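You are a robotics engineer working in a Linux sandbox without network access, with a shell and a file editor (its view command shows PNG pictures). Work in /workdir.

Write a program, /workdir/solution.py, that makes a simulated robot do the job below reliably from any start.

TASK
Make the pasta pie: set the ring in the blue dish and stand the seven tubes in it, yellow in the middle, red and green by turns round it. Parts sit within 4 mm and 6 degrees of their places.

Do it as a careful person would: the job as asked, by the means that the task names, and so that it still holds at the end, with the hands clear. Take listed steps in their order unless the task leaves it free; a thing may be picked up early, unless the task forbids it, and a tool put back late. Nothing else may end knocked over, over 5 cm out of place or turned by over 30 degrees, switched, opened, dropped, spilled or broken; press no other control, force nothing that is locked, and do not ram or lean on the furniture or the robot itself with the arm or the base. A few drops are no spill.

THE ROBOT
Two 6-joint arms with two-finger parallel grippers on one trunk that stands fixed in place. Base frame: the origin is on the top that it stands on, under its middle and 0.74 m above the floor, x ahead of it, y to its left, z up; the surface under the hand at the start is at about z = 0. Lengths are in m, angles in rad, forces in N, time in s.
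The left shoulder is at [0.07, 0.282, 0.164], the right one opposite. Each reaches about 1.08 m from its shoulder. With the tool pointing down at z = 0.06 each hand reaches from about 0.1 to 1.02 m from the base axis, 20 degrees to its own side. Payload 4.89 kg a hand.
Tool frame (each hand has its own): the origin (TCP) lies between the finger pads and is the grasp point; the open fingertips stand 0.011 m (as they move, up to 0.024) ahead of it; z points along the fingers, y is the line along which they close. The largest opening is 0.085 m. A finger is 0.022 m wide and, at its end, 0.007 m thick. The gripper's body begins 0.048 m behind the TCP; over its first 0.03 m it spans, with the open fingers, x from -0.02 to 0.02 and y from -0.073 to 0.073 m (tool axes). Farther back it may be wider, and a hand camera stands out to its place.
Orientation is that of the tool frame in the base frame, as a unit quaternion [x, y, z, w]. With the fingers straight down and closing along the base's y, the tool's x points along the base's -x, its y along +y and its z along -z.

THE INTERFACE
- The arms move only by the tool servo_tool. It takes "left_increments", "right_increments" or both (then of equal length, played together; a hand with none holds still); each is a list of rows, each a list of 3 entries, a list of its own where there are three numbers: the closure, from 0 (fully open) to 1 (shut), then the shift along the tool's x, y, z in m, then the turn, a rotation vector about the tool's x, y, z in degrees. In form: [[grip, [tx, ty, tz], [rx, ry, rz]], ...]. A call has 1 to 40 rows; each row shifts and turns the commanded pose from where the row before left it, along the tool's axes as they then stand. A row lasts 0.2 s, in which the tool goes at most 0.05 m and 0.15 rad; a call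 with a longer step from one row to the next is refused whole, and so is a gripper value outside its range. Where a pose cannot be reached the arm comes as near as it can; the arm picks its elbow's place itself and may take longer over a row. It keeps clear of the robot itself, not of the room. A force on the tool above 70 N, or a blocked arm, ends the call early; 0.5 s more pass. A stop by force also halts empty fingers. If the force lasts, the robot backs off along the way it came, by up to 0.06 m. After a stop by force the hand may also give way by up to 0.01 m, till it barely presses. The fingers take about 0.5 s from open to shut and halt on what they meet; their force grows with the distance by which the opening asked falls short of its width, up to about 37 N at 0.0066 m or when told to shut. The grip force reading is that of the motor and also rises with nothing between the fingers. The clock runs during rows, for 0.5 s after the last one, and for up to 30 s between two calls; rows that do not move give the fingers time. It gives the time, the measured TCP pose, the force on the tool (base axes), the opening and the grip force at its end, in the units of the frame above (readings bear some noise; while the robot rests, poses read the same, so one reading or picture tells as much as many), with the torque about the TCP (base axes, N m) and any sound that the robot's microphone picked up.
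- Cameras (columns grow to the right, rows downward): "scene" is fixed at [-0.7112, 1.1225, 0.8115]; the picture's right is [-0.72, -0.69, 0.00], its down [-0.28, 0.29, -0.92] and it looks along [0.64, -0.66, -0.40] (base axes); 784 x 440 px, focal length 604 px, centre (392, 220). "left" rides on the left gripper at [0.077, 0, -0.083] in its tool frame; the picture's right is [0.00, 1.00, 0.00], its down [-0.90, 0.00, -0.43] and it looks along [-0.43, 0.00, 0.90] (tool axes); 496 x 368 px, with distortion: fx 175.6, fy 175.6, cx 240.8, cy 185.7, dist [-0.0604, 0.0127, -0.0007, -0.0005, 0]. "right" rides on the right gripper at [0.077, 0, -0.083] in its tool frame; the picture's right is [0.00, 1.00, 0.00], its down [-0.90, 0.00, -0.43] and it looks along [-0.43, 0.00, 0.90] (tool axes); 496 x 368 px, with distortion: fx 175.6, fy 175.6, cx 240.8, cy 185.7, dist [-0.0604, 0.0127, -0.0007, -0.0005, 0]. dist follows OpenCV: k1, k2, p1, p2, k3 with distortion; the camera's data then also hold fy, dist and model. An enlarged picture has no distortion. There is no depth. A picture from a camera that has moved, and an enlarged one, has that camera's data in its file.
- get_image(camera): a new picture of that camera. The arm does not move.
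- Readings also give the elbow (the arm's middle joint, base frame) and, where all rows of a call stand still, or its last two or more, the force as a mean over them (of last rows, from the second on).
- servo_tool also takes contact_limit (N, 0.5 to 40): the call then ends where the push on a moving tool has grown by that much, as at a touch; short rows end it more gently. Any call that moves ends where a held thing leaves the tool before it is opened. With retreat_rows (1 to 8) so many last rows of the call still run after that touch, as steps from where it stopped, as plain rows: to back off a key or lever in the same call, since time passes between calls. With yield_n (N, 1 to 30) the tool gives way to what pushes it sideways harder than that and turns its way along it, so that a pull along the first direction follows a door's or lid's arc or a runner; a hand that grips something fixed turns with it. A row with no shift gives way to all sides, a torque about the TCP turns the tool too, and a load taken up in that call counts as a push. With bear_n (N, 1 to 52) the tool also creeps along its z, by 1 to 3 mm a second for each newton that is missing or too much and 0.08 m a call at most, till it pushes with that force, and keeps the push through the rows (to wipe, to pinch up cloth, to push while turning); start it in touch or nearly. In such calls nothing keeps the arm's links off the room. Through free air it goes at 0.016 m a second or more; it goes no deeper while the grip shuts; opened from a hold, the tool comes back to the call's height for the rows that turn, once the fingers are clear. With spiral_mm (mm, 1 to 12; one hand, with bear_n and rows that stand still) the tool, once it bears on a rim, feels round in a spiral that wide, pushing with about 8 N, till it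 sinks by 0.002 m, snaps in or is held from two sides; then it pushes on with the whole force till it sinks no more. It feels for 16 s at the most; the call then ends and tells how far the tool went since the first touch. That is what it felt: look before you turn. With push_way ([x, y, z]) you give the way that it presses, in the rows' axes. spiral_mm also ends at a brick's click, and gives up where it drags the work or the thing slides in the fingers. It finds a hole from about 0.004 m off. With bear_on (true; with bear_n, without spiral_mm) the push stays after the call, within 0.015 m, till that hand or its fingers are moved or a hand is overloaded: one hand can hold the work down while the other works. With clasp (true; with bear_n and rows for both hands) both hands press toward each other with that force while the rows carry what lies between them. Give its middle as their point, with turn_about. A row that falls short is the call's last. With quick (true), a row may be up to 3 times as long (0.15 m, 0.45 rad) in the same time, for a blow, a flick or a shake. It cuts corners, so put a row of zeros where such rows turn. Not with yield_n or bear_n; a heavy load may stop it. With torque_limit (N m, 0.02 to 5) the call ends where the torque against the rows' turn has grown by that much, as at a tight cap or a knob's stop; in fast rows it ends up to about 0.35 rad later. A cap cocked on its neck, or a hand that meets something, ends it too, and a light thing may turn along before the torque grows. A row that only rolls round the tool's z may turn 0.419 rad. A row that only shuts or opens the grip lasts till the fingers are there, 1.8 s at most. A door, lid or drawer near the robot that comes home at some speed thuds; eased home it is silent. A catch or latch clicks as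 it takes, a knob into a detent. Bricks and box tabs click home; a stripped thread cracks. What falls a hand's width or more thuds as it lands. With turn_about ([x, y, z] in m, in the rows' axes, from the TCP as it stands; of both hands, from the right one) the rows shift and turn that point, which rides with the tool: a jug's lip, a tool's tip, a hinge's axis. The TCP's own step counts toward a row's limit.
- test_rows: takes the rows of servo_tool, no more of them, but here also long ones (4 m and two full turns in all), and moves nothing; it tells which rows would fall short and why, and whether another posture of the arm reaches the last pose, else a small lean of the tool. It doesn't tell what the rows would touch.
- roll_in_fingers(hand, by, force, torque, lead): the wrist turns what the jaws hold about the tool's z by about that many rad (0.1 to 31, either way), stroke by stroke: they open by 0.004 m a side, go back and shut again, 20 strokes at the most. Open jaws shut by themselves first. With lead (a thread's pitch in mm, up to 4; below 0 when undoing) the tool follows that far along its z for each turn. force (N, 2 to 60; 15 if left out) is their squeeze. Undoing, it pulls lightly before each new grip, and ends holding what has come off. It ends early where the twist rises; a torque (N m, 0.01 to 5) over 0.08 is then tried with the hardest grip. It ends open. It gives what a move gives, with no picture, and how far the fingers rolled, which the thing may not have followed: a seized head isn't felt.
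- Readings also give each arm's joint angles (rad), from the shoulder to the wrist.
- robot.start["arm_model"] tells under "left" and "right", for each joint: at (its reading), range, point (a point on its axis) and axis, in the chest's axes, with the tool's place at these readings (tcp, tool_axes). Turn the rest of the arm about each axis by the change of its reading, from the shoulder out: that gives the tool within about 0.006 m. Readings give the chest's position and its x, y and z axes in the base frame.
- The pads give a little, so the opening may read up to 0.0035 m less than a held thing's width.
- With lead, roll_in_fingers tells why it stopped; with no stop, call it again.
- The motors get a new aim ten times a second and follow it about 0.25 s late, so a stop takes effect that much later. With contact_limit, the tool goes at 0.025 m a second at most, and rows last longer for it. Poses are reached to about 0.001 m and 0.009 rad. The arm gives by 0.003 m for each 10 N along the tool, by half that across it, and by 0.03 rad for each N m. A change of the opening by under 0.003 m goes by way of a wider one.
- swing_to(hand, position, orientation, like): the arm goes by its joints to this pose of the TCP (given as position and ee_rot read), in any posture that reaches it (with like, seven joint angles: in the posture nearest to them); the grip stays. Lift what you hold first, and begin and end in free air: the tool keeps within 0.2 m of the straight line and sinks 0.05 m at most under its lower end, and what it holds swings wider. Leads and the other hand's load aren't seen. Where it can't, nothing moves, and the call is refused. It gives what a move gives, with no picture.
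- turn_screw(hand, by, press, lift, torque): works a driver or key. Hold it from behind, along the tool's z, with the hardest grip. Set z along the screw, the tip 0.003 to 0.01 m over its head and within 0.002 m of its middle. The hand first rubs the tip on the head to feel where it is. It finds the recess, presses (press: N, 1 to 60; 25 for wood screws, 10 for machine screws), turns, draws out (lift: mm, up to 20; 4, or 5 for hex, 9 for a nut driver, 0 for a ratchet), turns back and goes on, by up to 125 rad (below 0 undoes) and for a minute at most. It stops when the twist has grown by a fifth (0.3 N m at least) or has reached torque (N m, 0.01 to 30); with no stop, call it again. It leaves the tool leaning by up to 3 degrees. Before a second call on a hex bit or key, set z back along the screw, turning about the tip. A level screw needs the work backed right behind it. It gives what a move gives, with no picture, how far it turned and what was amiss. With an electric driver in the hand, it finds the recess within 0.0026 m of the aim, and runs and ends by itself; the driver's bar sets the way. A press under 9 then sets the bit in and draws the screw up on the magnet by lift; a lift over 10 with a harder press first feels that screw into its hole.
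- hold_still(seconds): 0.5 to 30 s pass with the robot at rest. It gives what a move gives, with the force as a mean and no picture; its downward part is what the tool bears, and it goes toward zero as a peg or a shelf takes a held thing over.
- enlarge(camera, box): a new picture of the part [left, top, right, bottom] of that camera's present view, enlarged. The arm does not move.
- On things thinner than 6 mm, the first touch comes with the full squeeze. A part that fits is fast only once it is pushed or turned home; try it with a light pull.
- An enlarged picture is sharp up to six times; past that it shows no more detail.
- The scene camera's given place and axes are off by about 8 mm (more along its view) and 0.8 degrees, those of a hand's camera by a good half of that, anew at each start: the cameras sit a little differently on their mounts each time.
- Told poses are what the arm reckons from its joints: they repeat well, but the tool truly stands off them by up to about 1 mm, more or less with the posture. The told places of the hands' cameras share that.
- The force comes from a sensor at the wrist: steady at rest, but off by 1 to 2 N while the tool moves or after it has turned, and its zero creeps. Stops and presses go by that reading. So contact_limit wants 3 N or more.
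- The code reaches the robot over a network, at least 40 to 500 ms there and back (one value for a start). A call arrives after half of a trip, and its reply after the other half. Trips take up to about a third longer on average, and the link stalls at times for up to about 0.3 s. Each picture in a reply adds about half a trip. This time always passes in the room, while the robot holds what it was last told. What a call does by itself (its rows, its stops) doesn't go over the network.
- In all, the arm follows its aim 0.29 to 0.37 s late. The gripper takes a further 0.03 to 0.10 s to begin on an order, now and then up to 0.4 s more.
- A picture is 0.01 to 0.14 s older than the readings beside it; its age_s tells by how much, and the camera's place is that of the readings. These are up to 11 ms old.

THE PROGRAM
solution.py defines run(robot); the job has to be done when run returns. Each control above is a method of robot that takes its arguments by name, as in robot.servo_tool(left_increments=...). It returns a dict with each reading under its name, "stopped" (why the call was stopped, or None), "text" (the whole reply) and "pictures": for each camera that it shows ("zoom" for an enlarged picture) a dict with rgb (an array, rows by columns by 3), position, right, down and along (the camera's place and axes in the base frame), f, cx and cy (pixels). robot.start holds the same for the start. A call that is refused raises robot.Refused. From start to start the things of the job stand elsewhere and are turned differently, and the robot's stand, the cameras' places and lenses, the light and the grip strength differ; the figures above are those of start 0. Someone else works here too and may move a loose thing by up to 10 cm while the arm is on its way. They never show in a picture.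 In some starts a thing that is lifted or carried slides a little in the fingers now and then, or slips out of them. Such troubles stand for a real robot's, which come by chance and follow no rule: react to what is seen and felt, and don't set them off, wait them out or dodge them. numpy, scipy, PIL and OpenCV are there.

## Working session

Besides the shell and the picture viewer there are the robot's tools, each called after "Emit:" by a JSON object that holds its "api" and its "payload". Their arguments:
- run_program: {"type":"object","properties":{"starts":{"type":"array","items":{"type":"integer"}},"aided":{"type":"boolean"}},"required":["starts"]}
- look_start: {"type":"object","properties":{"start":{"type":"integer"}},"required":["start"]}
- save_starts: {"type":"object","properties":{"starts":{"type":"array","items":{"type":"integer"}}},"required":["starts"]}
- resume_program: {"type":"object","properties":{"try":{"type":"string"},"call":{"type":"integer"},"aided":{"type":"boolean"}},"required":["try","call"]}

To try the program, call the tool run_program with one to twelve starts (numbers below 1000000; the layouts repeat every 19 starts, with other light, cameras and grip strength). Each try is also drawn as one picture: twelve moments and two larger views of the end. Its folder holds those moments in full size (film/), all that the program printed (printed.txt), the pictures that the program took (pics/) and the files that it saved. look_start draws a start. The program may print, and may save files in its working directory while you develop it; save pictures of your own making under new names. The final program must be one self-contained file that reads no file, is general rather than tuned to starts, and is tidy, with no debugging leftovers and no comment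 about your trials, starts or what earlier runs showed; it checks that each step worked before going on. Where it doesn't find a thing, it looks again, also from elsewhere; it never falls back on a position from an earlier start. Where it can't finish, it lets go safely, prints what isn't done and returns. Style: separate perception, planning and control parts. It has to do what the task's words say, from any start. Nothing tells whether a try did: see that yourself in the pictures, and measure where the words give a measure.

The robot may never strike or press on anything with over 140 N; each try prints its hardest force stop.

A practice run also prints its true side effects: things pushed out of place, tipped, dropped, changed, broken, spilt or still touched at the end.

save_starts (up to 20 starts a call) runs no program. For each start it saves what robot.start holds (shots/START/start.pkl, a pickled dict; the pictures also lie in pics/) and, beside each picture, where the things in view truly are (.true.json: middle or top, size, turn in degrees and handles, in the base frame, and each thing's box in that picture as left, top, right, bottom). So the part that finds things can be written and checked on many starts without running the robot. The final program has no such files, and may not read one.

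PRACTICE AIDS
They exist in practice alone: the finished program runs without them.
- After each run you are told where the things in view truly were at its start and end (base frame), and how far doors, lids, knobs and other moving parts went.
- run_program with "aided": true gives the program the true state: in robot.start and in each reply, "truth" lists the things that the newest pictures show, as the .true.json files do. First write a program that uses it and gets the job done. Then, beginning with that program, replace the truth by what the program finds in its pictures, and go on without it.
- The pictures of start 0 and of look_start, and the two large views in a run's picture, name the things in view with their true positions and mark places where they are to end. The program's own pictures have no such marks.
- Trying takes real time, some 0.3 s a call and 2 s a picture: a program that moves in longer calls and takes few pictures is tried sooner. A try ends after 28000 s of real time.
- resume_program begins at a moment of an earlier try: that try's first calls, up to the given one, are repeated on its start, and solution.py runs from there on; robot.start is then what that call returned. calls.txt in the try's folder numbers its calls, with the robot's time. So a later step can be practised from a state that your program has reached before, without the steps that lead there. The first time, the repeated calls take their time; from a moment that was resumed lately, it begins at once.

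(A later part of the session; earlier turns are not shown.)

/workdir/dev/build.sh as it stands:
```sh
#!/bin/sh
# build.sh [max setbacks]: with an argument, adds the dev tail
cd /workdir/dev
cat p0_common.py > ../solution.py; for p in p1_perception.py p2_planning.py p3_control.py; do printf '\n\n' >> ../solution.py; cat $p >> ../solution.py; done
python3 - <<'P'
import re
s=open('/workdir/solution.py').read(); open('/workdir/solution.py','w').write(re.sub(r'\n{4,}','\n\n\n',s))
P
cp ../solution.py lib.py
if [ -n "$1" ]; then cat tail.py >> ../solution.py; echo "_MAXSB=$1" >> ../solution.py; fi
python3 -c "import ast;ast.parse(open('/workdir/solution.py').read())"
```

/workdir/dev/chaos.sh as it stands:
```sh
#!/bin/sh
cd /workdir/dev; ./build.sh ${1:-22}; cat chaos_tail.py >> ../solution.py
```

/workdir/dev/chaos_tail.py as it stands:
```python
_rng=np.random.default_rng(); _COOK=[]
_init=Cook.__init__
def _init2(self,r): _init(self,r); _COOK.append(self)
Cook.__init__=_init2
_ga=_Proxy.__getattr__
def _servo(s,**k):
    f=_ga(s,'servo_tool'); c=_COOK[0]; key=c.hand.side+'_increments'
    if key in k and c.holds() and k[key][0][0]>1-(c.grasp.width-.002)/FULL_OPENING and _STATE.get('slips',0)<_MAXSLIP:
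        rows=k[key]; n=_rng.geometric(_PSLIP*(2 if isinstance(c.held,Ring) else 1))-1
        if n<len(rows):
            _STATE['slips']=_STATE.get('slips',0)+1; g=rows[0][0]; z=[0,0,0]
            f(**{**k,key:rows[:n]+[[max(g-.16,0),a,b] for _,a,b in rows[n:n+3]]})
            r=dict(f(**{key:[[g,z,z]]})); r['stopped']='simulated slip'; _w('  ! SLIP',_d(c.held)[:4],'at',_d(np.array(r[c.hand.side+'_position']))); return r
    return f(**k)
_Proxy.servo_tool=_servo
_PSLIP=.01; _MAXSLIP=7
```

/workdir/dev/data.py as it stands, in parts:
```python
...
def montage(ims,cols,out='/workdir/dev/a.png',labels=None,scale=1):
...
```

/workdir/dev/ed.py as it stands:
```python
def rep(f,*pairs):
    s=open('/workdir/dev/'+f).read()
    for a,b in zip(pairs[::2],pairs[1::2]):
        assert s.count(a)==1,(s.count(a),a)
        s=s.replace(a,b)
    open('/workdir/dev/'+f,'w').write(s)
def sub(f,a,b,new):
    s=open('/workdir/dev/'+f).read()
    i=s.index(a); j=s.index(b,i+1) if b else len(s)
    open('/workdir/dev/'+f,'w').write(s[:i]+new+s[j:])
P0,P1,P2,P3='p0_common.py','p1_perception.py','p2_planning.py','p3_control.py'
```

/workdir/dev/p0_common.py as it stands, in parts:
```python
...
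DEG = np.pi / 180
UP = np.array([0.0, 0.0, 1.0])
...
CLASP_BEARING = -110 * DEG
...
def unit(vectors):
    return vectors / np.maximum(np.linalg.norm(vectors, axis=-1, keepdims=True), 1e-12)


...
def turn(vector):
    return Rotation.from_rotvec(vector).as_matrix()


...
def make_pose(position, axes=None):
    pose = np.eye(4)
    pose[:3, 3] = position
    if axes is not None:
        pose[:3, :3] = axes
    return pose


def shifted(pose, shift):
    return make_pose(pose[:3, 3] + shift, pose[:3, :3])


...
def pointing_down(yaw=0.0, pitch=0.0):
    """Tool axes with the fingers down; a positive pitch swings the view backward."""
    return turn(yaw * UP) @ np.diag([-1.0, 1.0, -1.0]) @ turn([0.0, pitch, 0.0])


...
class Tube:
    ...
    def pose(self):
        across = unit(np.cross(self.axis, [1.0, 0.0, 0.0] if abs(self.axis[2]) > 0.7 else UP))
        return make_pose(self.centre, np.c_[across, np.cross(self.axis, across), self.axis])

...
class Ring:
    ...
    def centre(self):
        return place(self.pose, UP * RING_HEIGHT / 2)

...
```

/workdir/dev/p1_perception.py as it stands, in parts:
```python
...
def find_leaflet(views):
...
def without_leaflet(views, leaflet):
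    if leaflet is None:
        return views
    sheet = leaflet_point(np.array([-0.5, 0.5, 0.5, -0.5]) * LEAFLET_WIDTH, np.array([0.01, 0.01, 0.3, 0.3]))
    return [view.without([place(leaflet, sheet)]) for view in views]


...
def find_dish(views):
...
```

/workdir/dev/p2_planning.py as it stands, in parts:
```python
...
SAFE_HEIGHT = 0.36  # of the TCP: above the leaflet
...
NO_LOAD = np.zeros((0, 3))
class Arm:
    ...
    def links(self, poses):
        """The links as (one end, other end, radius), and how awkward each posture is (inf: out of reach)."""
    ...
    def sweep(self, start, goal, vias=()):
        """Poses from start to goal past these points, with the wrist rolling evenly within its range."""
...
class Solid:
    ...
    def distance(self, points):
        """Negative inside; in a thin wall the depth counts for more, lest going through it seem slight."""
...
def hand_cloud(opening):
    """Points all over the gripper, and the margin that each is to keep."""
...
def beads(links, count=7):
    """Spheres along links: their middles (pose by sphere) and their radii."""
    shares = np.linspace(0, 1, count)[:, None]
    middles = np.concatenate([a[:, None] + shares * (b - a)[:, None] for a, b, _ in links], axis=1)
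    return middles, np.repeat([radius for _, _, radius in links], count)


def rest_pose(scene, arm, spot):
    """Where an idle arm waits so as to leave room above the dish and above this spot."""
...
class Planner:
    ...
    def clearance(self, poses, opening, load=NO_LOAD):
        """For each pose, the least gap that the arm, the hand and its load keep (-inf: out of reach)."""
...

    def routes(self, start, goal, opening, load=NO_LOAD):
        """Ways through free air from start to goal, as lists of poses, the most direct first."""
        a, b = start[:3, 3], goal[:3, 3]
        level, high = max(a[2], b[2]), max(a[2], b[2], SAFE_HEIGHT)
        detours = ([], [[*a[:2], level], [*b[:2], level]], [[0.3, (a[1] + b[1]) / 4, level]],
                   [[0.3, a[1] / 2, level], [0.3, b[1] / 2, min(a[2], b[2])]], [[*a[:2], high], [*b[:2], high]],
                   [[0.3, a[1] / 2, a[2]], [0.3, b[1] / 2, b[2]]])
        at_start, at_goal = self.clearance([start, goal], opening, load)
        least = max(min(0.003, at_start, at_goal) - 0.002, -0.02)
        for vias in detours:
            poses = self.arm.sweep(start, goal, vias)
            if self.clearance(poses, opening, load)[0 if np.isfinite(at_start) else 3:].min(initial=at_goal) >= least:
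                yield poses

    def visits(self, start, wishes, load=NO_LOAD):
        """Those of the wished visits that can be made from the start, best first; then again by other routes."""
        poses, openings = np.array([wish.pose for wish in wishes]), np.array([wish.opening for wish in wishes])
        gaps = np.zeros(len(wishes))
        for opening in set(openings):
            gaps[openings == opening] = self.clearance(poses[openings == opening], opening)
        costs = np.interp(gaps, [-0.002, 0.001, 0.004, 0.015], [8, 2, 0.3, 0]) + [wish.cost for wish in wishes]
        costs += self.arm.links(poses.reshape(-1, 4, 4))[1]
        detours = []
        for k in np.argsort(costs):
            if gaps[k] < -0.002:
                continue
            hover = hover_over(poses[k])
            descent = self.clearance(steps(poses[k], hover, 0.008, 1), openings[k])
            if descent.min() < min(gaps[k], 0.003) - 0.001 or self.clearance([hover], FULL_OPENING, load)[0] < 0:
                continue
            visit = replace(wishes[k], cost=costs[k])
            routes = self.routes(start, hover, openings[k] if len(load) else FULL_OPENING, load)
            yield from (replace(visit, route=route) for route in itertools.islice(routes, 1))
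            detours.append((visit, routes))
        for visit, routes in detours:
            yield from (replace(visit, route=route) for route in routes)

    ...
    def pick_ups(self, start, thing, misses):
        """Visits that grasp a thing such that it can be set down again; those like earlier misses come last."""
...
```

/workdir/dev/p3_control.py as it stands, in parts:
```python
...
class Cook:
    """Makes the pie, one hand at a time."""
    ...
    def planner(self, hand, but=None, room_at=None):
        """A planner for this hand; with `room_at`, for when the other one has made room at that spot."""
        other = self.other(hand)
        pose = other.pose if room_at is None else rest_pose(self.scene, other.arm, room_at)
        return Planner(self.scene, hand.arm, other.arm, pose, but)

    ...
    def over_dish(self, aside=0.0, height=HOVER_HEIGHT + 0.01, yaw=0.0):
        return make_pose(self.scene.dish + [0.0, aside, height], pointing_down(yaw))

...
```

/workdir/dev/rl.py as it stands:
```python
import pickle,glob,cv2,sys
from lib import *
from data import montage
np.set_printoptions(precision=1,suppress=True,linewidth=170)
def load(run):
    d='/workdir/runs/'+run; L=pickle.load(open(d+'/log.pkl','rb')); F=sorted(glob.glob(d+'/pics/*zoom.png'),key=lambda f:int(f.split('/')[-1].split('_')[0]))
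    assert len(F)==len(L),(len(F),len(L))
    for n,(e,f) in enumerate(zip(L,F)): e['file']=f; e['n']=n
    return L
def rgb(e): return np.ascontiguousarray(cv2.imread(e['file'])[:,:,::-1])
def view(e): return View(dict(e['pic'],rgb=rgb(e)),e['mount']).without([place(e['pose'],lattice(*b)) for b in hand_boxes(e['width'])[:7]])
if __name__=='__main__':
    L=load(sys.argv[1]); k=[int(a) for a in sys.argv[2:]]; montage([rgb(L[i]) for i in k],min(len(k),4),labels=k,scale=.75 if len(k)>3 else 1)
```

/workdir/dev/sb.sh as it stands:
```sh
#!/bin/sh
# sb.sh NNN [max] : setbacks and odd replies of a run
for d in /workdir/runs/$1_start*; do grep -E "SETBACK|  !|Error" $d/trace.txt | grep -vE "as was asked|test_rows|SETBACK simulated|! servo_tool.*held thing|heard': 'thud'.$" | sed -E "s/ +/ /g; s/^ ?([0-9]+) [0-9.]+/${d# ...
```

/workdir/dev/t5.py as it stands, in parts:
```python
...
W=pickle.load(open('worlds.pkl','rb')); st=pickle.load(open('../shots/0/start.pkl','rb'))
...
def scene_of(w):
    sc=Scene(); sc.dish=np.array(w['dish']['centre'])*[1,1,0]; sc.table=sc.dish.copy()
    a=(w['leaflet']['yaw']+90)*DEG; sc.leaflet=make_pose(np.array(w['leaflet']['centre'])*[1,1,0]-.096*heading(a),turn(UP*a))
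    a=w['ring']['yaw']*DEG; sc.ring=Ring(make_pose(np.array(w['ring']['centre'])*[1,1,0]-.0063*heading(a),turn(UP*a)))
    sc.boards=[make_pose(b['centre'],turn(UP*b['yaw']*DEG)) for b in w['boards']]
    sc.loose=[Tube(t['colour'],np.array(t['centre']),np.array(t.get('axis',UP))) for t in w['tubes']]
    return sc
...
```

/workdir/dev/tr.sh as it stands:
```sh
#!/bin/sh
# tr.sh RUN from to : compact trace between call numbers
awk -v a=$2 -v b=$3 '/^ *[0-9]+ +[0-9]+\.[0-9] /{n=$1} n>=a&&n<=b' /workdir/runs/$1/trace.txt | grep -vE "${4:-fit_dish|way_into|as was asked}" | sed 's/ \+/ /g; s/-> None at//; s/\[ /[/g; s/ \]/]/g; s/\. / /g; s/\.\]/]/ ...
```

```bash
cd /workdir/dev; export OMP_NUM_THREADS=1; W=170 ./tr.sh 020_start90 325 382 'fit_dish|way_into|as was asked|set_opening|feel_to|loose|fit_ring|read_|in \[' | sed -E "s/; another posture.*//; s/'//g; s/hand would fall short: //; s/the arm would meet//" | cut -c1-150; cat > t13.py <<'E'
from t5 import *
c=Cook(R); c.scene=sc=scene_of(W[14]); sc.ring=Ring(make_pose(sc.dish+UP*.008,turn(UP*CLASP_BEARING)))
th=[t for t in sc.loose if t.centre[0]<.03][0]; sc.loose=[th]; h=c.hands[1]; P=c.planner(h,th,th.centre)
other=P.tall[-8:]
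def gap(poses):
    poses=np.array(poses); m,r=beads(h.arm.links(poses)[0],12); cl=hand_cloud(.085)[0]@poses[:,:3,:3].transpose(0,2,1)+poses[:,None,:3,3]
    A=np.array([s.distance(m)-r for s in other]); B=np.array([s.distance(cl) for s in other])
    i=np.unravel_index(A.argmin(),A.shape); return 'arm %.0f (other link %d, row %d/%d, own %d) hand %.0f'%(A.min()*1000,i[0],i[1],len(poses),i[2]//12,B.min()*1000)
for start in (c.over_dish(-.03),make_pose([.44,-.3,.36],pointing_down(0,18*DEG))):
    for g in itertools.islice(P.pick_ups(start,th,[]),9): print('%.1f'%g.cost,g.pose[:3,0],g.pose[:3,2],gap(g.route+[g.pose]))
    print()
E
python3 t13.py
```

```text
 327 522.0 choose [r[15.3 237.1 24]] -> [r[15.3 237.1 24], right] (1.8s)
 335 535.7 choose [r[15.3 237.1 24]] -> [r[15.3 237.1 24], right] (2.2s)
 336 535.7 ! test_rows {right row 10, 11, 12, 13, 14 (row 10:  the other arm; short by 0.034 m and 0.105 rad
 337 535.7 ! test_rows {right row 10, 11, 12, 13, 14 (row 10:  the other arm; short by 0.034 m and 0.105 rad
 338 535.7 ! test_rows {right row 10, 11, 12, 13, 14 (row 10:  the other arm; short by 0.034 m and 0.105 rad
 339 535.7 ! test_rows {right row 10, 11, 12, 13, 14 (row 10:  the other arm; short by 0.023 m and 0.07 rad
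 340 535.7 ! test_rows {right row 10, 11, 12, 13, 14 (row 10:  the other arm; short by 0.031 m and 0.105 rad
 341 535.7 ! test_rows {right row 10, 11, 12, 13, 14 (row 10:  the other arm; short by 0.022 m and 0.052 rad
 342 535.7 ! test_rows {right row 9, 10, 11, 12, 13, 14 (row 9:  the other arm; short by 0.029 m and 0.052 rad; another postur
 343 535.7 ! test_rows {right row 10, 11, 12, 13, 14 (row 10:  the other arm; short by 0.027 m and 0.087 rad
 343 535.7 SETBACK the hand has no room there [next_step, add_tube, stand_in_pie, take, approach]
 359 559.1 choose [r[15 237.2 24]] -> [r[15 237.2 24], right] (1.8s)
 362 565.6 ! test_rows {right row 27, 28 (row 27:  the other arm; short by 0.013 m and 0.017 rad
 364 573.4 approach  -> V([15 237.2 60.6] z[0 0 -1] x[-0.5 -0.9 0] o50 c1.1 rp0) 
 365 573.4 look_closely r[15 237.2 24] -> r[14.3 236.4 24] 
 366 573.4 ! test_rows {right row 1, 2, 3, 4, 5, 6, 7 (row 1:  the other arm; short by 0.0 m and 0.07 rad
 368 575.6 approach  -> V([14.3 236.4 60.6] z[0 0 -1] x[-0.5 -0.9 0] o50 c1.1 rp0) 
 374 586.5 ! test_rows {right row 1, 2, 3, 4, 5, 6, 7, 8, 9, 10, 11, 12, 13, 14 (row 1:  the other arm; short by 0.032 m and 0
 375 586.5 ! test_rows {right row 1, 2, 3, 4, 5, 6, 7, 8, 9, 10, 11, 12, 13, 14 (row 1:  the other arm; short by 0.032 m and 0
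 376 586.5 ! test_rows {right row 1, 2, 3, 4, 5, 6, 7, 8, 9, 10, 11, 12, 13, 14 (row 1:  the other arm; short by 0.032 m and 0
 377 586.5 ! test_rows {right row 1, 2, 3, 4, 5, 6, 7, 8, 9, 10, 11, 12, 13, 14 (row 1:  the other arm; short by 0.032 m and 0
 378 586.5 ! test_rows {right row 1, 2, 3, 4, 5, 6, 7, 8, 9, 10, 11, 12, 13, 14 (row 1:  the other arm; short by 0.032 m and 0
 379 586.5 ! test_rows {right row 1, 2, 3, 4, 5, 6, 7, 8, 9, 10, 11, 12, 13, 14, 15, 16, 17, 18, 19, 20, 21, 22, 23, 24, 25, 26, 27, 28, 29, 30,
 379 586.5 SETBACK the hand has no room there [next_step, add_tube, stand_in_pie, approach]
 381 602.0 approach  -> V([578.4 -285 60.6] z[0 0 -1] x[-1 0 0] o64 c1.2 rp0) (2.9s)
0.7 [-0.26 -0.97  0.  ] [ 0.  0. -1.] arm 31 (other link 0, row 9/14, own 6) hand 9
1.2 [-0.26 -0.97  0.  ] [ 0.  0. -1.] arm 31 (other link 0, row 9/14, own 6) hand 9
2.2 [-0.26 -0.97  0.  ] [ 0.  0. -1.] arm 31 (other link 0, row 9/14, own 6) hand 9
6.0 [-0.5  -0.87  0.  ] [ 0.  0. -1.] arm 34 (other link 0, row 9/14, own 6) hand 6
6.0 [-0.71 -0.71  0.  ] [ 0.  0. -1.] arm 34 (other link 0, row 9/14, own 6) hand 6
6.1 [-0.26 -0.97  0.  ] [ 0.  0. -1.] arm 34 (other link 0, row 9/14, own 6) hand 12
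6.3 [-0.26 -0.97  0.  ] [ 0.  0. -1.] arm 28 (other link 1, row 10/14, own 6) hand 6
6.7 [-0.26 -0.97  0.  ] [ 0.  0. -1.] arm 36 (other link 0, row 9/14, own 6) hand 14
6.7 [-0.5  -0.87  0.  ] [ 0.  0. -1.] arm 36 (other link 0, row 9/14, own 6) hand 7

0.6 [-0.5  -0.87  0.  ] [ 0.  0. -1.] arm 19 (other link 2, row 17/27, own 5) hand 20
0.6 [-0.71 -0.71  0.  ] [ 0.  0. -1.] arm 19 (other link 2, row 17/27, own 5) hand 20
0.6 [-0.87 -0.5   0.  ] [ 0.  0. -1.] arm 19 (other link 2, row 17/27, own 5) hand 22
0.6 [-1.  0.  0.] [ 0.  0. -1.] arm 19 (other link 2, row 17/27, own 5) hand 21
0.6 [-0.97 -0.26  0.  ] [ 0.  0. -1.] arm 19 (other link 2, row 17/27, own 5) hand 19
0.7 [-0.26 -0.97  0.  ] [ 0.  0. -1.] arm 19 (other link 2, row 17/27, own 5) hand 14
0.9 [-0.97  0.26  0.  ] [ 0.  0. -1.] arm 19 (other link 2, row 17/27, own 5) hand 10
1.1 [-0.5  -0.87  0.  ] [ 0.  0. -1.] arm 19 (other link 2, row 17/27, own 5) hand 20
1.1 [-0.71 -0.71  0.  ] [ 0.  0. -1.] arm 19 (other link 2, row 17/27, own 5) hand 20
```

```bash
cd /workdir/dev; export OMP_NUM_THREADS=1; python3 - <<'E'
from ed import *
sub(P2,'    def routes(','    def visits(','''    def routes(self, start, goal, opening, load=NO_LOAD):
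        """Ways through free air, as lists of poses: direct, by detours, then with all turning done first or last."""
        a, b = start[:3, 3], goal[:3, 3]
        level, high = max(a[2], b[2]), max(a[2], b[2], SAFE_HEIGHT)
        detours = ([], [[*a[:2], level], [*b[:2], level]], [[0.3, (a[1] + b[1]) / 4, level]],
                   [[0.3, a[1] / 2, level], [0.3, b[1] / 2, min(a[2], b[2])]], [[*a[:2], high], [*b[:2], high]],
                   [[0.3, a[1] / 2, a[2]], [0.3, b[1] / 2, b[2]]])
        ways = [[(start, goal, vias)] for vias in detours]
        ways += [[(start, stop), (stop, goal)] for stop in (shifted(goal, a - b), shifted(start, b - a))]
        at_start, at_goal = self.clearance([start, goal], opening, load)
        least = max(min(0.003, at_start, at_goal) - 0.002, -0.02)
        for legs in ways:
            poses = [pose for leg in legs for pose in self.arm.sweep(*leg)]
            if self.clearance(poses, opening, load)[0 if np.isfinite(at_start) else 3:].min(initial=at_goal) >= least:
                yield poses

''')
E
./build.sh; sed -i 's/\[\]),9)/[]),30)/; s/for start in (c.over_dish(-.03),.*/for start in (c.over_dish(-.03),):/' t13.py; python3 t13.py
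```

```text
0.7 [-0.26 -0.97  0.  ] [ 0.  0. -1.] arm 31 (other link 0, row 9/14, own 6) hand 9
1.2 [-0.26 -0.97  0.  ] [ 0.  0. -1.] arm 31 (other link 0, row 9/14, own 6) hand 9
2.2 [-0.26 -0.97  0.  ] [ 0.  0. -1.] arm 31 (other link 0, row 9/14, own 6) hand 9
6.0 [-0.5  -0.87  0.  ] [ 0.  0. -1.] arm 34 (other link 0, row 9/14, own 6) hand 6
6.0 [-0.71 -0.71  0.  ] [ 0.  0. -1.] arm 34 (other link 0, row 9/14, own 6) hand 6
6.1 [-0.26 -0.97  0.  ] [ 0.  0. -1.] arm 34 (other link 0, row 9/14, own 6) hand 12
6.3 [-0.26 -0.97  0.  ] [ 0.  0. -1.] arm 28 (other link 1, row 10/14, own 6) hand 6
6.7 [-0.26 -0.97  0.  ] [ 0.  0. -1.] arm 36 (other link 0, row 9/14, own 6) hand 14
6.7 [-0.5  -0.87  0.  ] [ 0.  0. -1.] arm 36 (other link 0, row 9/14, own 6) hand 7
6.8 [-0.71 -0.71  0.  ] [ 0.  0. -1.] arm 36 (other link 0, row 9/14, own 6) hand 8
```

```bash
cd /workdir/dev; export OMP_NUM_THREADS=1; cat > t14.py <<'E'
from t5 import *
c=Cook(R); c.scene=sc=scene_of(W[14]); sc.ring=Ring(make_pose(sc.dish+UP*.008,turn(UP*CLASP_BEARING)))
th=[t for t in sc.loose if t.centre[0]<.03][0]; sc.loose=[th]; h=c.hands[1]; P=c.planner(h,th,th.centre)
print([(l[0][0]*1000,l[1][0]*1000) for l in c.hands[0].arm.links(rest_pose(sc,c.hands[0].arm,th.centre)[None])[0][:3]])
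start=c.over_dish(-.03); a=start[:3,3]
for yaw in (0,30,60,75):
  goal=make_pose([.014,.236,.135],pointing_down(yaw*DEG)); b=goal[:3,3]; o=[]
  for legs in ([(start,goal)],[(start,shifted(goal,a-b)),(shifted(goal,a-b),goal)],[(start,shifted(start,b-a)),(shifted(start,b-a),goal)],*[[(start,goal,[(a+b)/2+unit(np.cross(b-a,UP))*s])] for s in (-.04,-.06,-.08,.06)]):
    poses=[p for l in legs for p in h.arm.sweep(*l)]; g=P.clearance(poses,.085); o.append('%.0f@%d/%d'%(g.min()*1000,g.argmin(),len(g)))
  print(yaw,*o)
E
python3 t14.py
```

```text
[(array([ 81.97, 386.26, 164.  ]), array([140.28, 296.27, 164.  ])), (array([132.99, 307.52, 164.  ]), array([142.29, 313.55, 588.88])), (array([ 69.4 , 426.02, 588.88]), array([149.58, 302.3 , 588.88]))]
0 -5@6/11 -5@7/12 -5@6/12 -29@6/11 -40@6/11 -51@7/12 -27@7/11
30 -5@6/11 -5@12/17 -5@6/17 -29@6/11 -40@6/11 -51@7/12 -22@6/11
60 -5@6/11 -5@17/22 -5@6/22 -29@6/11 -40@6/11 -51@7/12 -4@6/11
75 -5@6/11 -5@20/25 -5@6/25 -29@6/11 -40@6/11 -51@7/12 -2@5/11
```

```bash
cd /workdir/dev; export OMP_NUM_THREADS=1; cat > t14.py <<'E'
from t5 import *
c=Cook(R); c.scene=sc=scene_of(W[14]); sc.ring=Ring(make_pose(sc.dish+UP*.008,turn(UP*CLASP_BEARING)))
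th=[t for t in sc.loose if t.centre[0]<.03][0]; sc.loose=[th]; h=c.hands[1]; P=c.planner(h,th,th.centre)
start=c.over_dish(-.03); a=start[:3,3]
def hg(poses):
    poses=np.array(poses); cl=hand_cloud(.085)[0]@poses[:,:3,:3].transpose(0,2,1)+poses[:,None,:3,3]; return min(s.distance(cl).min() for s in P.tall[-8:])
goal=make_pose([.014,.236,.135],pointing_down(60*DEG)); b=goal[:3,3]
for via in ([.3,(a[1]+b[1])/4,.145],[.3,(a[1]+b[1])/4,.25],[.3,(a[1]+b[1])/4,.36],[*a[:2],.25],[*a[:2],.36],[.3,-.02,.145]):
  o=[]
  for legs in ([(start,goal,[via])],*[[(start,s),(s,goal)] for s in (make_pose(via,goal[:3,:3]),make_pose(via,start[:3,:3]))]):
    poses=[p for l in legs for p in h.arm.sweep(*l)]; g=P.clearance(poses,.085); o.append('%.0f@%d/%d h%.0f'%(g.min()*1000,g.argmin(),len(g),hg(poses)*1000))
  print(np.array(via),*o)
E
python3 t14.py
```

```text
[0.3  0.05 0.14] 1@7/13 h5 4@17/21 h9 3@9/13 h8
[0.3  0.05 0.25] 14@12/15 h19 15@19/22 h20 14@12/15 h19
[0.3  0.05 0.36] 14@15/19 h19 15@20/23 h20 14@15/19 h19
[ 0.26 -0.02  0.25] -5@10/14 h28 -5@17/22 h28 -5@10/15 h28
[ 0.26 -0.02  0.36] -6@14/19 h28 -6@18/23 h28 -6@14/19 h28
[ 0.3  -0.02  0.14] 3@9/13 h20 3@19/23 h19 3@9/13 h19
```

```bash
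cd /workdir/dev; export OMP_NUM_THREADS=1; python3 - <<'E'
from ed import *
sub(P2,'    def routes(','    def visits(','''    def routes(self, start, goal, opening, load=NO_LOAD):
        """Ways through free air from start to goal, as lists of poses: direct, or round the robot's front, or high."""
        a, b = start[:3, 3], goal[:3, 3]
        level, high, front = max(a[2], b[2]), max(a[2], b[2], SAFE_HEIGHT), 0.3
        detours = ([],
                   [[*a[:2], level], [*b[:2], level]],
                   [[front, (a[1] + b[1]) / 4, level]],
                   [[front, a[1] / 2, level], [front, b[1] / 2, min(a[2], b[2])]],
                   [[*a[:2], high], [*b[:2], high]],
                   [[front, a[1] / 2, a[2]], [front, b[1] / 2, b[2]]],
                   [[front, (a[1] + b[1]) / 4, (level + high) / 2]],
                   [[front, (a[1] + b[1]) / 4, high]])
        at_start, at_goal = self.clearance([start, goal], opening, load)
        least = max(min(0.003, at_start, at_goal) - 0.002, -0.02)
        for vias in detours:
            poses = self.arm.sweep(start, goal, vias)
            if self.clearance(poses, opening, load)[0 if np.isfinite(at_start) else 3:].min(initial=at_goal) >= least:
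                yield poses

''')
E
./chaos.sh 24; sed -i 's/_MAXSLIP=7/_MAXSLIP=5/' ../solution.py
```

```text
(no output)
```

Emit:
{"api": "run_program", "payload": {"starts": [90,85,86,87,91,93,94], "aided": true}}

```text
start 90: the program ran to its end; ended at 1171 s after 1100 calls; force stops 0; side effects: none; picture: runs/021_start90/film.png
truly, at the start (base frame, m): baking ring middle [0.255, 0.43, 0.017], turned -149.0 degrees; filled pasta tube middle [0.305, -0.202, 0.034], turned -86.0 degrees; filled pasta tube middle [0.014, 0.236, 0.024], turned 46.0 degrees; filled pasta tube middle [0.257, 0.164, 0.034], turned -135.0 degrees; filled pasta tube middle [0.253, -0.132, 0.034], turned -144.0 degrees; filled pasta tube middle [0.218, 0.231, 0.034], turned 35.0 degrees; filled pasta tube middle [0.326, -0.144, 0.034], turned -161.0 degrees; filled pasta tube middle [0.062, -0.07, 0.024], turned 66.0 degrees; leaflet middle [0.498, 0.034, 0.133], turned -102.0 degrees; iron pie dish middle [0.255, 0.011, 0.009], turned -90.0 degrees; floured board middle [0.268, -0.172, 0.005], turned -86.0 degrees
truly, at the end (base frame, m): baking ring middle [0.253, 0.005, 0.025], turned -108.0 degrees; filled pasta tube middle [0.305, -0.202, 0.034], turned -86.0 degrees; filled pasta tube middle [0.059, 0.192, 0.024], turned 46.0 degrees; filled pasta tube middle [0.282, 0.027, 0.032], turned -140.0 degrees; filled pasta tube middle [0.569, 0.346, 0.015], turned -92.0 degrees; filled pasta tube middle [0.218, 0.231, 0.034], turned 35.0 degrees; filled pasta tube middle [0.417, 0.306, 0.015], turned -178.0 degrees; filled pasta tube middle [0.062, -0.07, 0.024], turned 66.0 degrees; leaflet middle [0.498, 0.034, 0.133], turned -102.0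 degrees; floured board middle [0.268, -0.172, 0.005], turned -86.0 degrees; floured board middle [0.228, 0.18, 0.005], turned -90.0 degrees
Not done: a red tube is not in its place; a red tube is not in its place; a green tube is not in its place; a yellow tube is not in its place; a green tube is not in its place; a red tube is not in its place
setbacks 11

start 85: the program ran to its end; ended at 873 s after 552 calls; force stops 0; side effects: none; picture: runs/021_start85/film.png
truly, at the start (base frame, m): baking ring middle [0.191, 0.171, 0.017], turned 5.0 degrees; filled pasta tube middle [0.317, -0.377, 0.024], turned -167.0 degrees; filled pasta tube middle [0.368, 0.228, 0.015], turned -10.0 degrees; filled pasta tube middle [0.444, 0.126, 0.034], turned -153.0 degrees; filled pasta tube middle [0.298, -0.16, 0.034], turned 101.0 degrees; filled pasta tube middle [0.37, 0.123, 0.034], turned 91.0 degrees; filled pasta tube middle [0.318, -0.215, 0.034], turned -178.0 degrees; filled pasta tube middle [0.318, -0.313, 0.024], turned 24.0 degrees; leaflet middle [0.612, -0.036, 0.133], turned -93.0 degrees; floured board middle [0.377, 0.116, 0.005], turned -94.0 degrees; floured board middle [0.296, -0.203, 0.005], turned -86.0 degrees; iron pie dish middle [0.355, -0.039, 0.009], turned -90.0 degrees
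truly, at the end (base frame, m): baking ring middle [0.354, -0.044, 0.025], turned -111.0 degrees; filled pasta tube middle [0.355, -0.039, 0.032], turned -106.0 degrees; filled pasta tube middle [0.33, -0.054, 0.032], turned 88.0 degrees; filled pasta tube middle [0.329, -0.024, 0.032], turned -119.0 degrees; filled pasta tube middle [0.382, -0.055, 0.032], turned 106.0 degrees; filled pasta tube middle [0.384, -0.024, 0.032], turned 87.0 degrees; filled pasta tube middle [0.355, -0.007, 0.032], turned 158.0 degrees; filled pasta tube middle [0.355, -0.07, 0.032], turned 29.0 degrees; floured board middle [0.296, -0.203, 0.005], turned -86.0 degrees; floured board middle [0.377, 0.116, 0.005], turned -94.0 degrees; leaflet middle [0.612, -0.036, 0.133], turned -93.0 degrees; iron pie dish middle [0.355, -0.039, 0.009], turned -90.0 degrees
The pasta pie is made.
setbacks 4

start 86: the program ran to its end; ended at 1780 s after 985 calls; force stops 0; side effects: none; picture: runs/021_start86/film.png
truly, at the start (base frame, m): baking ring middle [0.344, 0.398, 0.017], turned 100.0 degrees; filled pasta tube middle [0.453, -0.183, 0.024], turned 110.0 degrees; filled pasta tube middle [0.337, 0.236, 0.034], turned -4.0 degrees; filled pasta tube middle [0.469, 0.1, 0.015], turned 13.0 degrees; filled pasta tube middle [0.336, -0.135, 0.034], turned 136.0 degrees; filled pasta tube middle [0.19, 0.05, 0.024], turned 48.0 degrees; filled pasta tube middle [0.44, -0.124, 0.015], turned 90.0 degrees; filled pasta tube middle [0.235, -0.298, 0.024], turned 94.0 degrees; leaflet middle [0.636, 0.039, 0.133], turned -90.0 degrees; iron pie dish middle [0.355, 0.011, 0.009], turned -90.0 degrees; floured board middle [0.388, 0.184, 0.005], turned -78.0 degrees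; floured board middle [0.334, -0.157, 0.005], turned -89.0 degrees
truly, at the end (base frame, m): baking ring middle [0.352, 0.006, 0.025], turned -109.0 degrees; filled pasta tube middle [0.354, 0.011, 0.032], turned 137.0 degrees; filled pasta tube middle [0.353, 0.042, 0.032], turned -28.0 degrees; filled pasta tube middle [0.327, 0.026, 0.032], turned -44.0 degrees; filled pasta tube middle [0.381, -0.004, 0.032], turned 121.0 degrees; filled pasta tube middle [0.38, 0.028, 0.032], turned 61.0 degrees; filled pasta tube middle [0.327, -0.004, 0.032], turned 114.0 degrees; filled pasta tube middle [0.354, -0.019, 0.032], turned 145.0 degrees; floured board middle [0.389, 0.184, 0.005], turned -78.0 degrees; floured board middle [0.334, -0.157, 0.005], turned -89.0 degrees; leaflet middle [0.636, 0.039, 0.133], turned -90.0 degrees
The pasta pie is made.
setbacks 10

start 87: the program ran to its end; ended at 599 s after 410 calls; force stops 0; side effects: none; picture: runs/021_start87/film.png
truly, at the start (base frame, m): baking ring middle [0.243, 0.279, 0.017], turned 137.0 degrees; filled pasta tube middle [0.407, -0.255, 0.024], turned -144.0 degrees; filled pasta tube middle [0.126, 0.121, 0.024], turned 121.0 degrees; filled pasta tube middle [0.409, 0.076, 0.024], turned -28.0 degrees; filled pasta tube middle [0.152, -0.162, 0.024], turned 19.0 degrees; filled pasta tube middle [0.19, -0.039, 0.024], turned -60.0 degrees; filled pasta tube middle [0.327, -0.248, 0.034], turned -77.0 degrees; filled pasta tube middle [0.283, -0.389, 0.024], turned -2.0 degrees; leaflet middle [0.583, -0.033, 0.133], turned -96.0 degrees; floured board middle [0.306, -0.291, 0.005], turned -87.0 degrees; floured board middle [0.305, 0.086, 0.005], turned -90.0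 degrees; iron pie dish middle [0.305, -0.089, 0.009], turned -90.0 degrees
truly, at the end (base frame, m): baking ring middle [0.303, -0.094, 0.025], turned -111.0 degrees; filled pasta tube middle [0.306, -0.088, 0.032], turned 153.0 degrees; filled pasta tube middle [0.331, -0.104, 0.032], turned 115.0 degrees; filled pasta tube middle [0.333, -0.073, 0.032], turned -42.0 degrees; filled pasta tube middle [0.305, -0.058, 0.032], turned 59.0 degrees; filled pasta tube middle [0.278, -0.072, 0.032], turned 12.0 degrees; filled pasta tube middle [0.277, -0.104, 0.032], turned -63.0 degrees; filled pasta tube middle [0.304, -0.119, 0.032], turned 58.0 degrees; floured board middle [0.306, -0.291, 0.005], turned -87.0 degrees; leaflet middle [0.583, -0.033, 0.133], turned -96.0 degrees; iron pie dish middle [0.305, -0.089, 0.009], turned -90.0 degrees; floured board middle [0.305, 0.086, 0.005], turned -90.0 degrees
The pasta pie is made.
setbacks 1

start 91: the program ran to its end; ended at 799 s after 493 calls; force stops 0; side effects: none; picture: runs/021_start91/film.png
truly, at the start (base frame, m): baking ring middle [0.268, 0.293, 0.017], turned -133.0 degrees; filled pasta tube middle [0.559, -0.304, 0.024], turned 170.0 degrees; filled pasta tube middle [0.238, 0.134, 0.034], turned -105.0 degrees; filled pasta tube middle [0.438, 0.028, 0.024], turned -44.0 degrees; filled pasta tube middle [0.325, -0.264, 0.034], turned 151.0 degrees; filled pasta tube middle [0.242, -0.104, 0.024], turned 176.0 degrees; filled pasta tube middle [0.405, -0.347, 0.024], turned -98.0 degrees; filled pasta tube middle [0.454, -0.269, 0.024], turned -143.0 degrees; leaflet middle [0.61, 0.018, 0.133], turned -80.0 degrees; floured board middle [0.314, 0.095, 0.005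], turned -82.0 degrees; floured board middle [0.308, -0.234, 0.005], turned -94.0 degrees; iron pie dish middle [0.355, -0.089, 0.009], turned -90.0 degrees
truly, at the end (base frame, m): baking ring middle [0.353, -0.095, 0.025], turned -111.0 degrees; filled pasta tube middle [0.354, -0.089, 0.032], turned -160.0 degrees; filled pasta tube middle [0.381, -0.106, 0.032], turned -96.0 degrees; filled pasta tube middle [0.381, -0.075, 0.032], turned -52.0 degrees; filled pasta tube middle [0.326, -0.104, 0.032], turned 164.0 degrees; filled pasta tube middle [0.352, -0.121, 0.032], turned -175.0 degrees; filled pasta tube middle [0.355, -0.058, 0.032], turned -92.0 degrees; filled pasta tube middle [0.328, -0.073, 0.032], turned -116.0 degrees; floured board middle [0.308, -0.234, 0.005], turned -94.0 degrees; iron pie dish middle [0.355, -0.089, 0.009], turned -90.0 degrees; leaflet middle [0.61, 0.018, 0.133], turned -80.0 degrees; floured board middle [0.314, 0.095, 0.005], turned -82.0 degrees
The pasta pie is made.
setbacks 6

start 93: the program ran to its end; ended at 683 s after 475 calls; force stops 0; side effects: none; picture: runs/021_start93/film.png
truly, at the start (base frame, m): baking ring middle [0.289, 0.282, 0.017], turned -106.0 degrees; filled pasta tube middle [0.491, -0.344, 0.024], turned -173.0 degrees; filled pasta tube middle [0.364, 0.109, 0.034], turned -92.0 degrees; filled pasta tube middle [0.455, -0.123, 0.024], turned -30.0 degrees; filled pasta tube middle [0.344, -0.203, 0.034], turned 76.0 degrees; filled pasta tube middle [0.394, 0.056, 0.034], turned -128.0 degrees; filled pasta tube middle [0.459, -0.22, 0.024], turned -67.0 degrees; filled pasta tube middle [0.179, -0.232, 0.024], turned 167.0 degrees; leaflet middle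 [0.609, -0.061, 0.133], turned -86.0 degrees; floured board middle [0.397, 0.076, 0.005], turned -92.0 degrees; floured board middle [0.355, -0.264, 0.005], turned -90.0 degrees; iron pie dish middle [0.355, -0.089, 0.009], turned -90.0 degrees
truly, at the end (base frame, m): baking ring middle [0.353, -0.095, 0.025], turned -110.0 degrees; filled pasta tube middle [0.355, -0.089, 0.032], turned -128.0 degrees; filled pasta tube middle [0.381, -0.105, 0.032], turned -78.0 degrees; filled pasta tube middle [0.382, -0.074, 0.032], turned -15.0 degrees; filled pasta tube middle [0.329, -0.104, 0.032], turned 87.0 degrees; filled pasta tube middle [0.329, -0.073, 0.032], turned -143.0 degrees; filled pasta tube middle [0.355, -0.057, 0.032], turned -86.0 degrees; filled pasta tube middle [0.355, -0.12, 0.032], turned 114.0 degrees; floured board middle [0.355, -0.264, 0.005], turned -90.0 degrees; leaflet middle [0.609, -0.061, 0.133], turned -86.0 degrees; iron pie dish middle [0.355, -0.089, 0.009], turned -90.0 degrees; floured board middle [0.397, 0.076, 0.005], turned -92.0 degrees
The pasta pie is made.
setbacks 5

start 94: the program ran to its end; ended at 1185 s after 768 calls; force stops 0; side effects: none; picture: runs/021_start94/film.png
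truly, at the start (base frame, m): baking ring middle [0.261, 0.346, 0.017], turned -45.0 degrees; filled pasta tube middle [0.478, -0.201, 0.015], turned -92.0 degrees; filled pasta tube middle [0.235, 0.092, 0.024], turned -32.0 degrees; filled pasta tube middle [0.428, 0.102, 0.034], turned -94.0 degrees; filled pasta tube middle [0.333, -0.16, 0.034], turned -94.0 degrees; filled pasta tube middle [0.351, 0.081, 0.034], turned -67.0 degrees; filled pasta tube middle [0.403, -0.165, 0.034], turned -94.0 degrees; filled pasta tube middle [0.227, -0.202, 0.024], turned 44.0 degrees; leaflet middle [0.604, -0.06, 0.133], turned -88.0 degrees; floured board middle [0.365, -0.194, 0.005], turned -94.0 degrees; iron pie dish middle [0.355, -0.039, 0.009], turned -90.0 degrees; floured board middle [0.395, 0.136, 0.005], turned -94.0 degrees
truly, at the end (base frame, m): baking ring middle [0.353, -0.044, 0.025], turned -110.0 degrees; filled pasta tube middle [0.354, -0.039, 0.032], turned 119.0 degrees; filled pasta tube middle [0.383, -0.055, 0.032], turned -23.0 degrees; filled pasta tube middle [0.328, -0.024, 0.032], turned -126.0 degrees; filled pasta tube middle [0.327, -0.055, 0.032], turned -69.0 degrees; filled pasta tube middle [0.355, -0.071, 0.032], turned -129.0 degrees; filled pasta tube middle [0.356, -0.008, 0.032], turned -119.0 degrees; filled pasta tube middle [0.382, -0.023, 0.032], turned 63.0 degrees; floured board middle [0.365, -0.194, 0.005], turned -94.0 degrees; floured board middle [0.395, 0.136, 0.005], turned -94.0 degrees; leaflet middle [0.604, -0.06, 0.133], turned -88.0 degrees; iron pie dish middle [0.355, -0.039, 0.009], turned -90.0 degrees
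The pasta pie is made.
setbacks 9
```

```bash
cd /workdir/dev; ./sb.sh 021 45 | grep -v SLIP | cut -c1-110
```

```text
85:130 the ring caught on the dish [add_ring, set_ring]
85:300 the fingers do not hold what they should [tube, look_at_held, check_hold]
85:442 the fingers do not hold what they should [tube, take, check_hold]
86:129 the fingers do not hold what they should [tube, insert, check_hold]
86:164 the fingers do not hold what they should [tube, take, check_hold]
86:202 stopped in row 11 (left hand): the held thing left the tool [tube, approach, move]
86:271 the fingers do not hold what they should [tube, take, check_hold]
86:322 the fingers do not hold what they should [tube, insert, check_hold]
86:368 the fingers do not hold what they should [tube, insert, check_hold]
86:508 the fingers do not hold what they should [put_aside, take, check_hold]
86:755 the fingers do not hold what they should [tube, take, check_hold]
86:922 the spot is not free [tube, set_down]
90:130 the fingers do not hold what they should [tube, take, check_hold]
90:243 the fingers do not hold what they should [tube, insert, check_hold]
90:286 stopped in row 25 (left hand): the held thing left the tool [put_aside, set_down, approach, move]
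90:330 the spot is not free [put_aside, set_down]
90:438 the hand has no room there [tube, take, approach]
90:484 the fingers do not hold what they should [tube, take, check_hold]
90:614 the hand has no room there [tube, take, approach]
90:734 the hand has no room there [tube, take, approach]
90:854 the hand has no room there [tube, take, approach]
90:976 the hand has no room there [tube, take, approach]
90:1096 the hand has no room there [tube, take, approach]
91:96 the fingers do not hold what they should [add_ring, set_ring, take, check_hold]
91:133 the fingers do not hold what they should [add_ring, set_ring, take, check_hold]
91:214 the fingers do not hold what they should [tube, look_at_held, check_hold]
91:304 the fingers do not hold what they should [tube, take, check_hold]
91:355 the fingers do not hold what they should [tube, insert, check_hold]
91:436 the fingers do not hold what they should [tube, insert, check_hold]
93:203 the fingers do not hold what they should [tube, look_at_held, check_hold]
93:248 the fingers do not hold what they should [tube, insert, check_hold]
94:96 the fingers do not hold what they should [add_ring, set_ring, take, check_hold]
94:136 the fingers do not hold what they should [add_ring, set_ring, take, check_hold]
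94:323 the fingers do not hold what they should [tube, take, check_hold]
94:465 stopped in row 26 (right hand): the held thing left the tool [tube, set_down, approach, move]
94:567 the fingers do not hold what they should [tube, take, check_hold]
94:660 stopped in row 10 (right hand): the held thing left the tool [tube, set_down, approach, move]
```

```bash
cd /workdir/dev; W=330 ./tr.sh 021_start90 484 1100 'fit_dish|way_into|as was asked|set_opening|feel_to|loose|fit_ring|read_|in \[' | sed -E "s/'//g; s/hand would fall short: //; s/the arm would meet//; s/^ *[0-9]+ [0-9.]+ ! test_rows//; s/row [0-9, ]+\(row [0-9]+://; s/short by[^;]*;//; s/it does with.*/lean/" | uniq -c | cut -c1-150 | head -40; grep -c . ../runs/021_start90/trace.txt;  W=400 ./tr.sh 021_start90 420 438 | grep test_rows | tail -3 | cut -c1-200; W=400 ./tr.sh 021_start90 520 522 | grep test_rows
```

```text
      1  484 631.4 SETBACK the fingers do not hold what they should [next_step, add_tube, stand_in_pie, take, check_hold]
      2  {right   the other arm;  another posture of the arm reaches the last pose)}
      1  532 685.3 choose [r[14.3 236.7 24], r[416.8 305.8 15] t90.0, r[567.5 345.5 15] t90.0] -> [r[14.3 236.7 24], left] (16.1s)
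      1  540 712.2 choose [r[14.3 236.7 24], r[416.8 305.8 15] t90.0, r[567.5 345.5 15] t90.0] -> [r[14.3 236.7 24], right] (5.7s)
      1  548 729.8 choose [r[14.3 236.7 24], r[416.8 305.8 15] t90.0, r[567.5 345.5 15] t90.0] -> [r[14.3 236.7 24], right] (5.6s)
     21  {right   the other arm;  another posture of the arm reaches the last pose)}
      3  {right   the other arm;  no clear posture reaches the last pose from here; lean
      5  {right   the other arm;  another posture of the arm reaches the last pose)}
      3  {right   the other arm;  no clear posture reaches the last pose from here; lean
     22  {right   the other arm;  another posture of the arm reaches the last pose)}
      2  {right   the other arm;  no clear posture reaches the last pose from here; lean
      8  {right   the other arm;  another posture of the arm reaches the last pose)}
      2  {right   the other arm;  no clear posture reaches the last pose from here; lean
      1  614 729.8 SETBACK the hand has no room there [next_step, add_tube, stand_in_pie, take, approach]
      1  652 789.9 choose [r[14.3 236.7 24], r[416.8 305.8 15] t90.0, r[567.5 345.5 15] t90.0] -> [r[14.3 236.7 24], left] (15.9s)
      1  660 816.5 choose [r[14.3 236.7 24], r[416.8 305.8 15] t90.0, r[567.5 345.5 15] t90.0] -> [r[14.3 236.7 24], right] (5.5s)
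      1  668 834.5 choose [r[14.3 236.7 24], r[416.8 305.8 15] t90.0, r[567.5 345.5 15] t90.0] -> [r[14.3 236.7 24], right] (5.5s)
     21  {right   the other arm;  another posture of the arm reaches the last pose)}
      3  {right   the other arm;  no clear posture reaches the last pose from here; lean
      5  {right   the other arm;  another posture of the arm reaches the last pose)}
      3  {right   the other arm;  no clear posture reaches the last pose from here; lean
     22  {right   the other arm;  another posture of the arm reaches the last pose)}
      2  {right   the other arm;  no clear posture reaches the last pose from here; lean
      8  {right   the other arm;  another posture of the arm reaches the last pose)}
      2  {right   the other arm;  no clear posture reaches the last pose from here; lean
      1  734 834.5 SETBACK the hand has no room there [next_step, add_tube, stand_in_pie, take, approach]
      1  772 894.1 choose [r[14.3 236.7 24], r[416.8 305.8 15] t90.0, r[567.5 345.5 15] t90.0] -> [r[14.3 236.7 24], left] (15.4s)
      1  780 920.0 choose [r[14.3 236.7 24], r[416.8 305.8 15] t90.0, r[567.5 345.5 15] t90.0] -> [r[14.3 236.7 24], right] (5.2s)
      1  788 937.1 choose [r[14.3 236.7 24], r[416.8 305.8 15] t90.0, r[567.5 345.5 15] t90.0] -> [r[14.3 236.7 24], right] (5.6s)
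     21  {right   the other arm;  another posture of the arm reaches the last pose)}
      3  {right   the other arm;  no clear posture reaches the last pose from here; lean
      5  {right   the other arm;  another posture of the arm reaches the last pose)}
      3  {right   the other arm;  no clear posture reaches the last pose from here; lean
     22  {right   the other arm;  another posture of the arm reaches the last pose)}
      2  {right   the other arm;  no clear posture reaches the last pose from here; lean
      8  {right   the other arm;  another posture of the arm reaches the last pose)}
      2  {right   the other arm;  no clear posture reaches the last pose from here; lean
      1  854 937.1 SETBACK the hand has no room there [next_step, add_tube, stand_in_pie, take, approach]
      1  892 997.2 choose [r[14.3 236.7 24], r[416.8 305.8 15] t90.0, r[567.5 345.5 15] t90.0] -> [r[14.3 236.7 24], left] (15.9s)
      1  900 1023.9 choose [r[14.3 236.7 24], r[416.8 305.8 15] t90.0, r[567.5 345.5 15] t90.0] -> [r[14.3 236.7 24], right] (5.4s)
729
 436 566.8 ! test_rows {'right hand would fall short': 'row 16, 17, 18, 19, 20 (row 16: the arm would meet the other arm; short by 0.004 m and 0.0 rad; no clear posture reaches the last pose from here
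 437 566.8 ! test_rows {'right hand would fall short': 'row 15, 16, 17, 18, 19, 20 (row 15: the arm would meet the other arm; short by 0.029 m and 0.052 rad; no clear posture reaches the last pose fro
 438 566.8 ! test_rows {'right hand would fall short': 'row 17, 18, 19, 20 (row 17: the arm would meet the other arm; short by 0.035 m and 0.087 rad; another posture of the arm reaches the last pose)'
```

```bash
cd /workdir/dev; export OMP_NUM_THREADS=1; W=230 ./tr.sh 021_start90 474 532 'fit_dish|way_into|as was asked|feel_to|fit_ring|in \[' | sed -E "s/'//g; s/hand would fall short: //; s/the arm would meet//; s/row [0-9, ]+\(//; s/; another.*//"; python3 - <<'E'
from rl import *
L=load('021_start90'); E=[e for e in L if 484<e['call']<533]
print([(e['call'],e['hand'][0],np.round(e['pose'][:3,3],2).tolist()) for e in E[::2]])
V=[view(e) for e in E]
for n in (8,12,16):
    lf=find_leaflet(V[:n]); print(n,lf is not None and lf[:3,3]*1000,find_dish(without_leaflet(V[:n],lf)))
montage([rgb(e) for e in E[:8]],4,scale=.6)
E
```

```text
 474 611.2 ! test_rows {right row 25:  the other arm; short by 0.025 m and 0.0 rad
 476 620.9 approach  -> V([13.6 232.6 60.6] z[0 0 -1] x[-0.5 -0.9 0] o34 c6.5 rp0) (2.1s)
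 477 620.9 look_closely r[16.1 237 24] -> r[14.3 236.7 24] 
 478 620.9 ! test_rows {right row 3:  the other arm; short by 0.001 m and 0.14 rad
 480 623.1 approach  -> V([14.3 236.7 60.6] z[0 0 -1] x[-0.5 -0.9 0] o50 c1.1 rp0) 
 481 624.4 set_opening right 0.0500 [14.3 237 135.3] w50.4 F[0.2, -0.3, 0.6] 
 484 631.4 set_opening right 0.0220 [14.6 236.8 59.5] w22.5 F[0.8, 0.0, 0.6] 
 484 631.4 SETBACK the fingers do not hold what they should [next_step, add_tube, stand_in_pie, take, check_hold]
 485 632.7 set_opening right 0.0355 [14.6 236.8 59.4] w35.3 F[0.4, -0.4, 0.4] 
 487 634.5 ! test_rows {right row 1:  the other arm; short by 0.033 m and 0.105 rad
 488 634.5 ! test_rows {right row 1:  the other arm; short by 0.023 m and 0.07 rad
 494 641.9 read_pie [v111, v112] dish[254.7 11.6 0] ring[254.4 11 8] b-108.5 t[0 0] boards2
 loose [r[14.3 236.7 24], r[416.8 305.8 15] t90.0, r[567.5 345.5 15] t90.0, g[218.4 231.4 34], g[62.1 -69.8 24], y[305.4 -203.6 34]]
 522 673.0 read_table [v113, v114, v115, v116, v117, v118, v119, v120] dish[254.7 11.6 0] ring[254.4 11 8] b-108.5 t[0 0] boards2
 532 685.3 read_table [v113, v114, v115, v116, v117, v118, v119, v120] dish[254.7 11.6 0] ring[254.4 11 8] b-108.5 t[0 0] boards2
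 532 685.3 choose [r[14.3 236.7 24], r[416.8 305.8 15] t90.0, r[567.5 345.5 15] t90.0] -> [r[14.3 236.7 24], left] (16.1s)
[(491, 'r', [0.25, 0.04, 0.14]), (497, 'r', [0.4, -0.2, 0.36]), (501, 'l', [0.4, 0.2, 0.36]), (505, 'r', [0.44, -0.3, 0.36]), (509, 'l', [0.44, 0.3, 0.36]), (515, 'r', [0.3, -0.12, 0.25]), (521, 'l', [0.3, 0.12, 0.25]), (525, 'l', [0.46, 0.34, 0.36]), (531, 'r', [0.46, -0.34, 0.36])]
8 [402.9  57.    0. ] [0.3 0.  0. ]
12 [402.2  57.7   0. ] [0.3 0.  0. ]
16 [402.6  58.2   0. ] None
```

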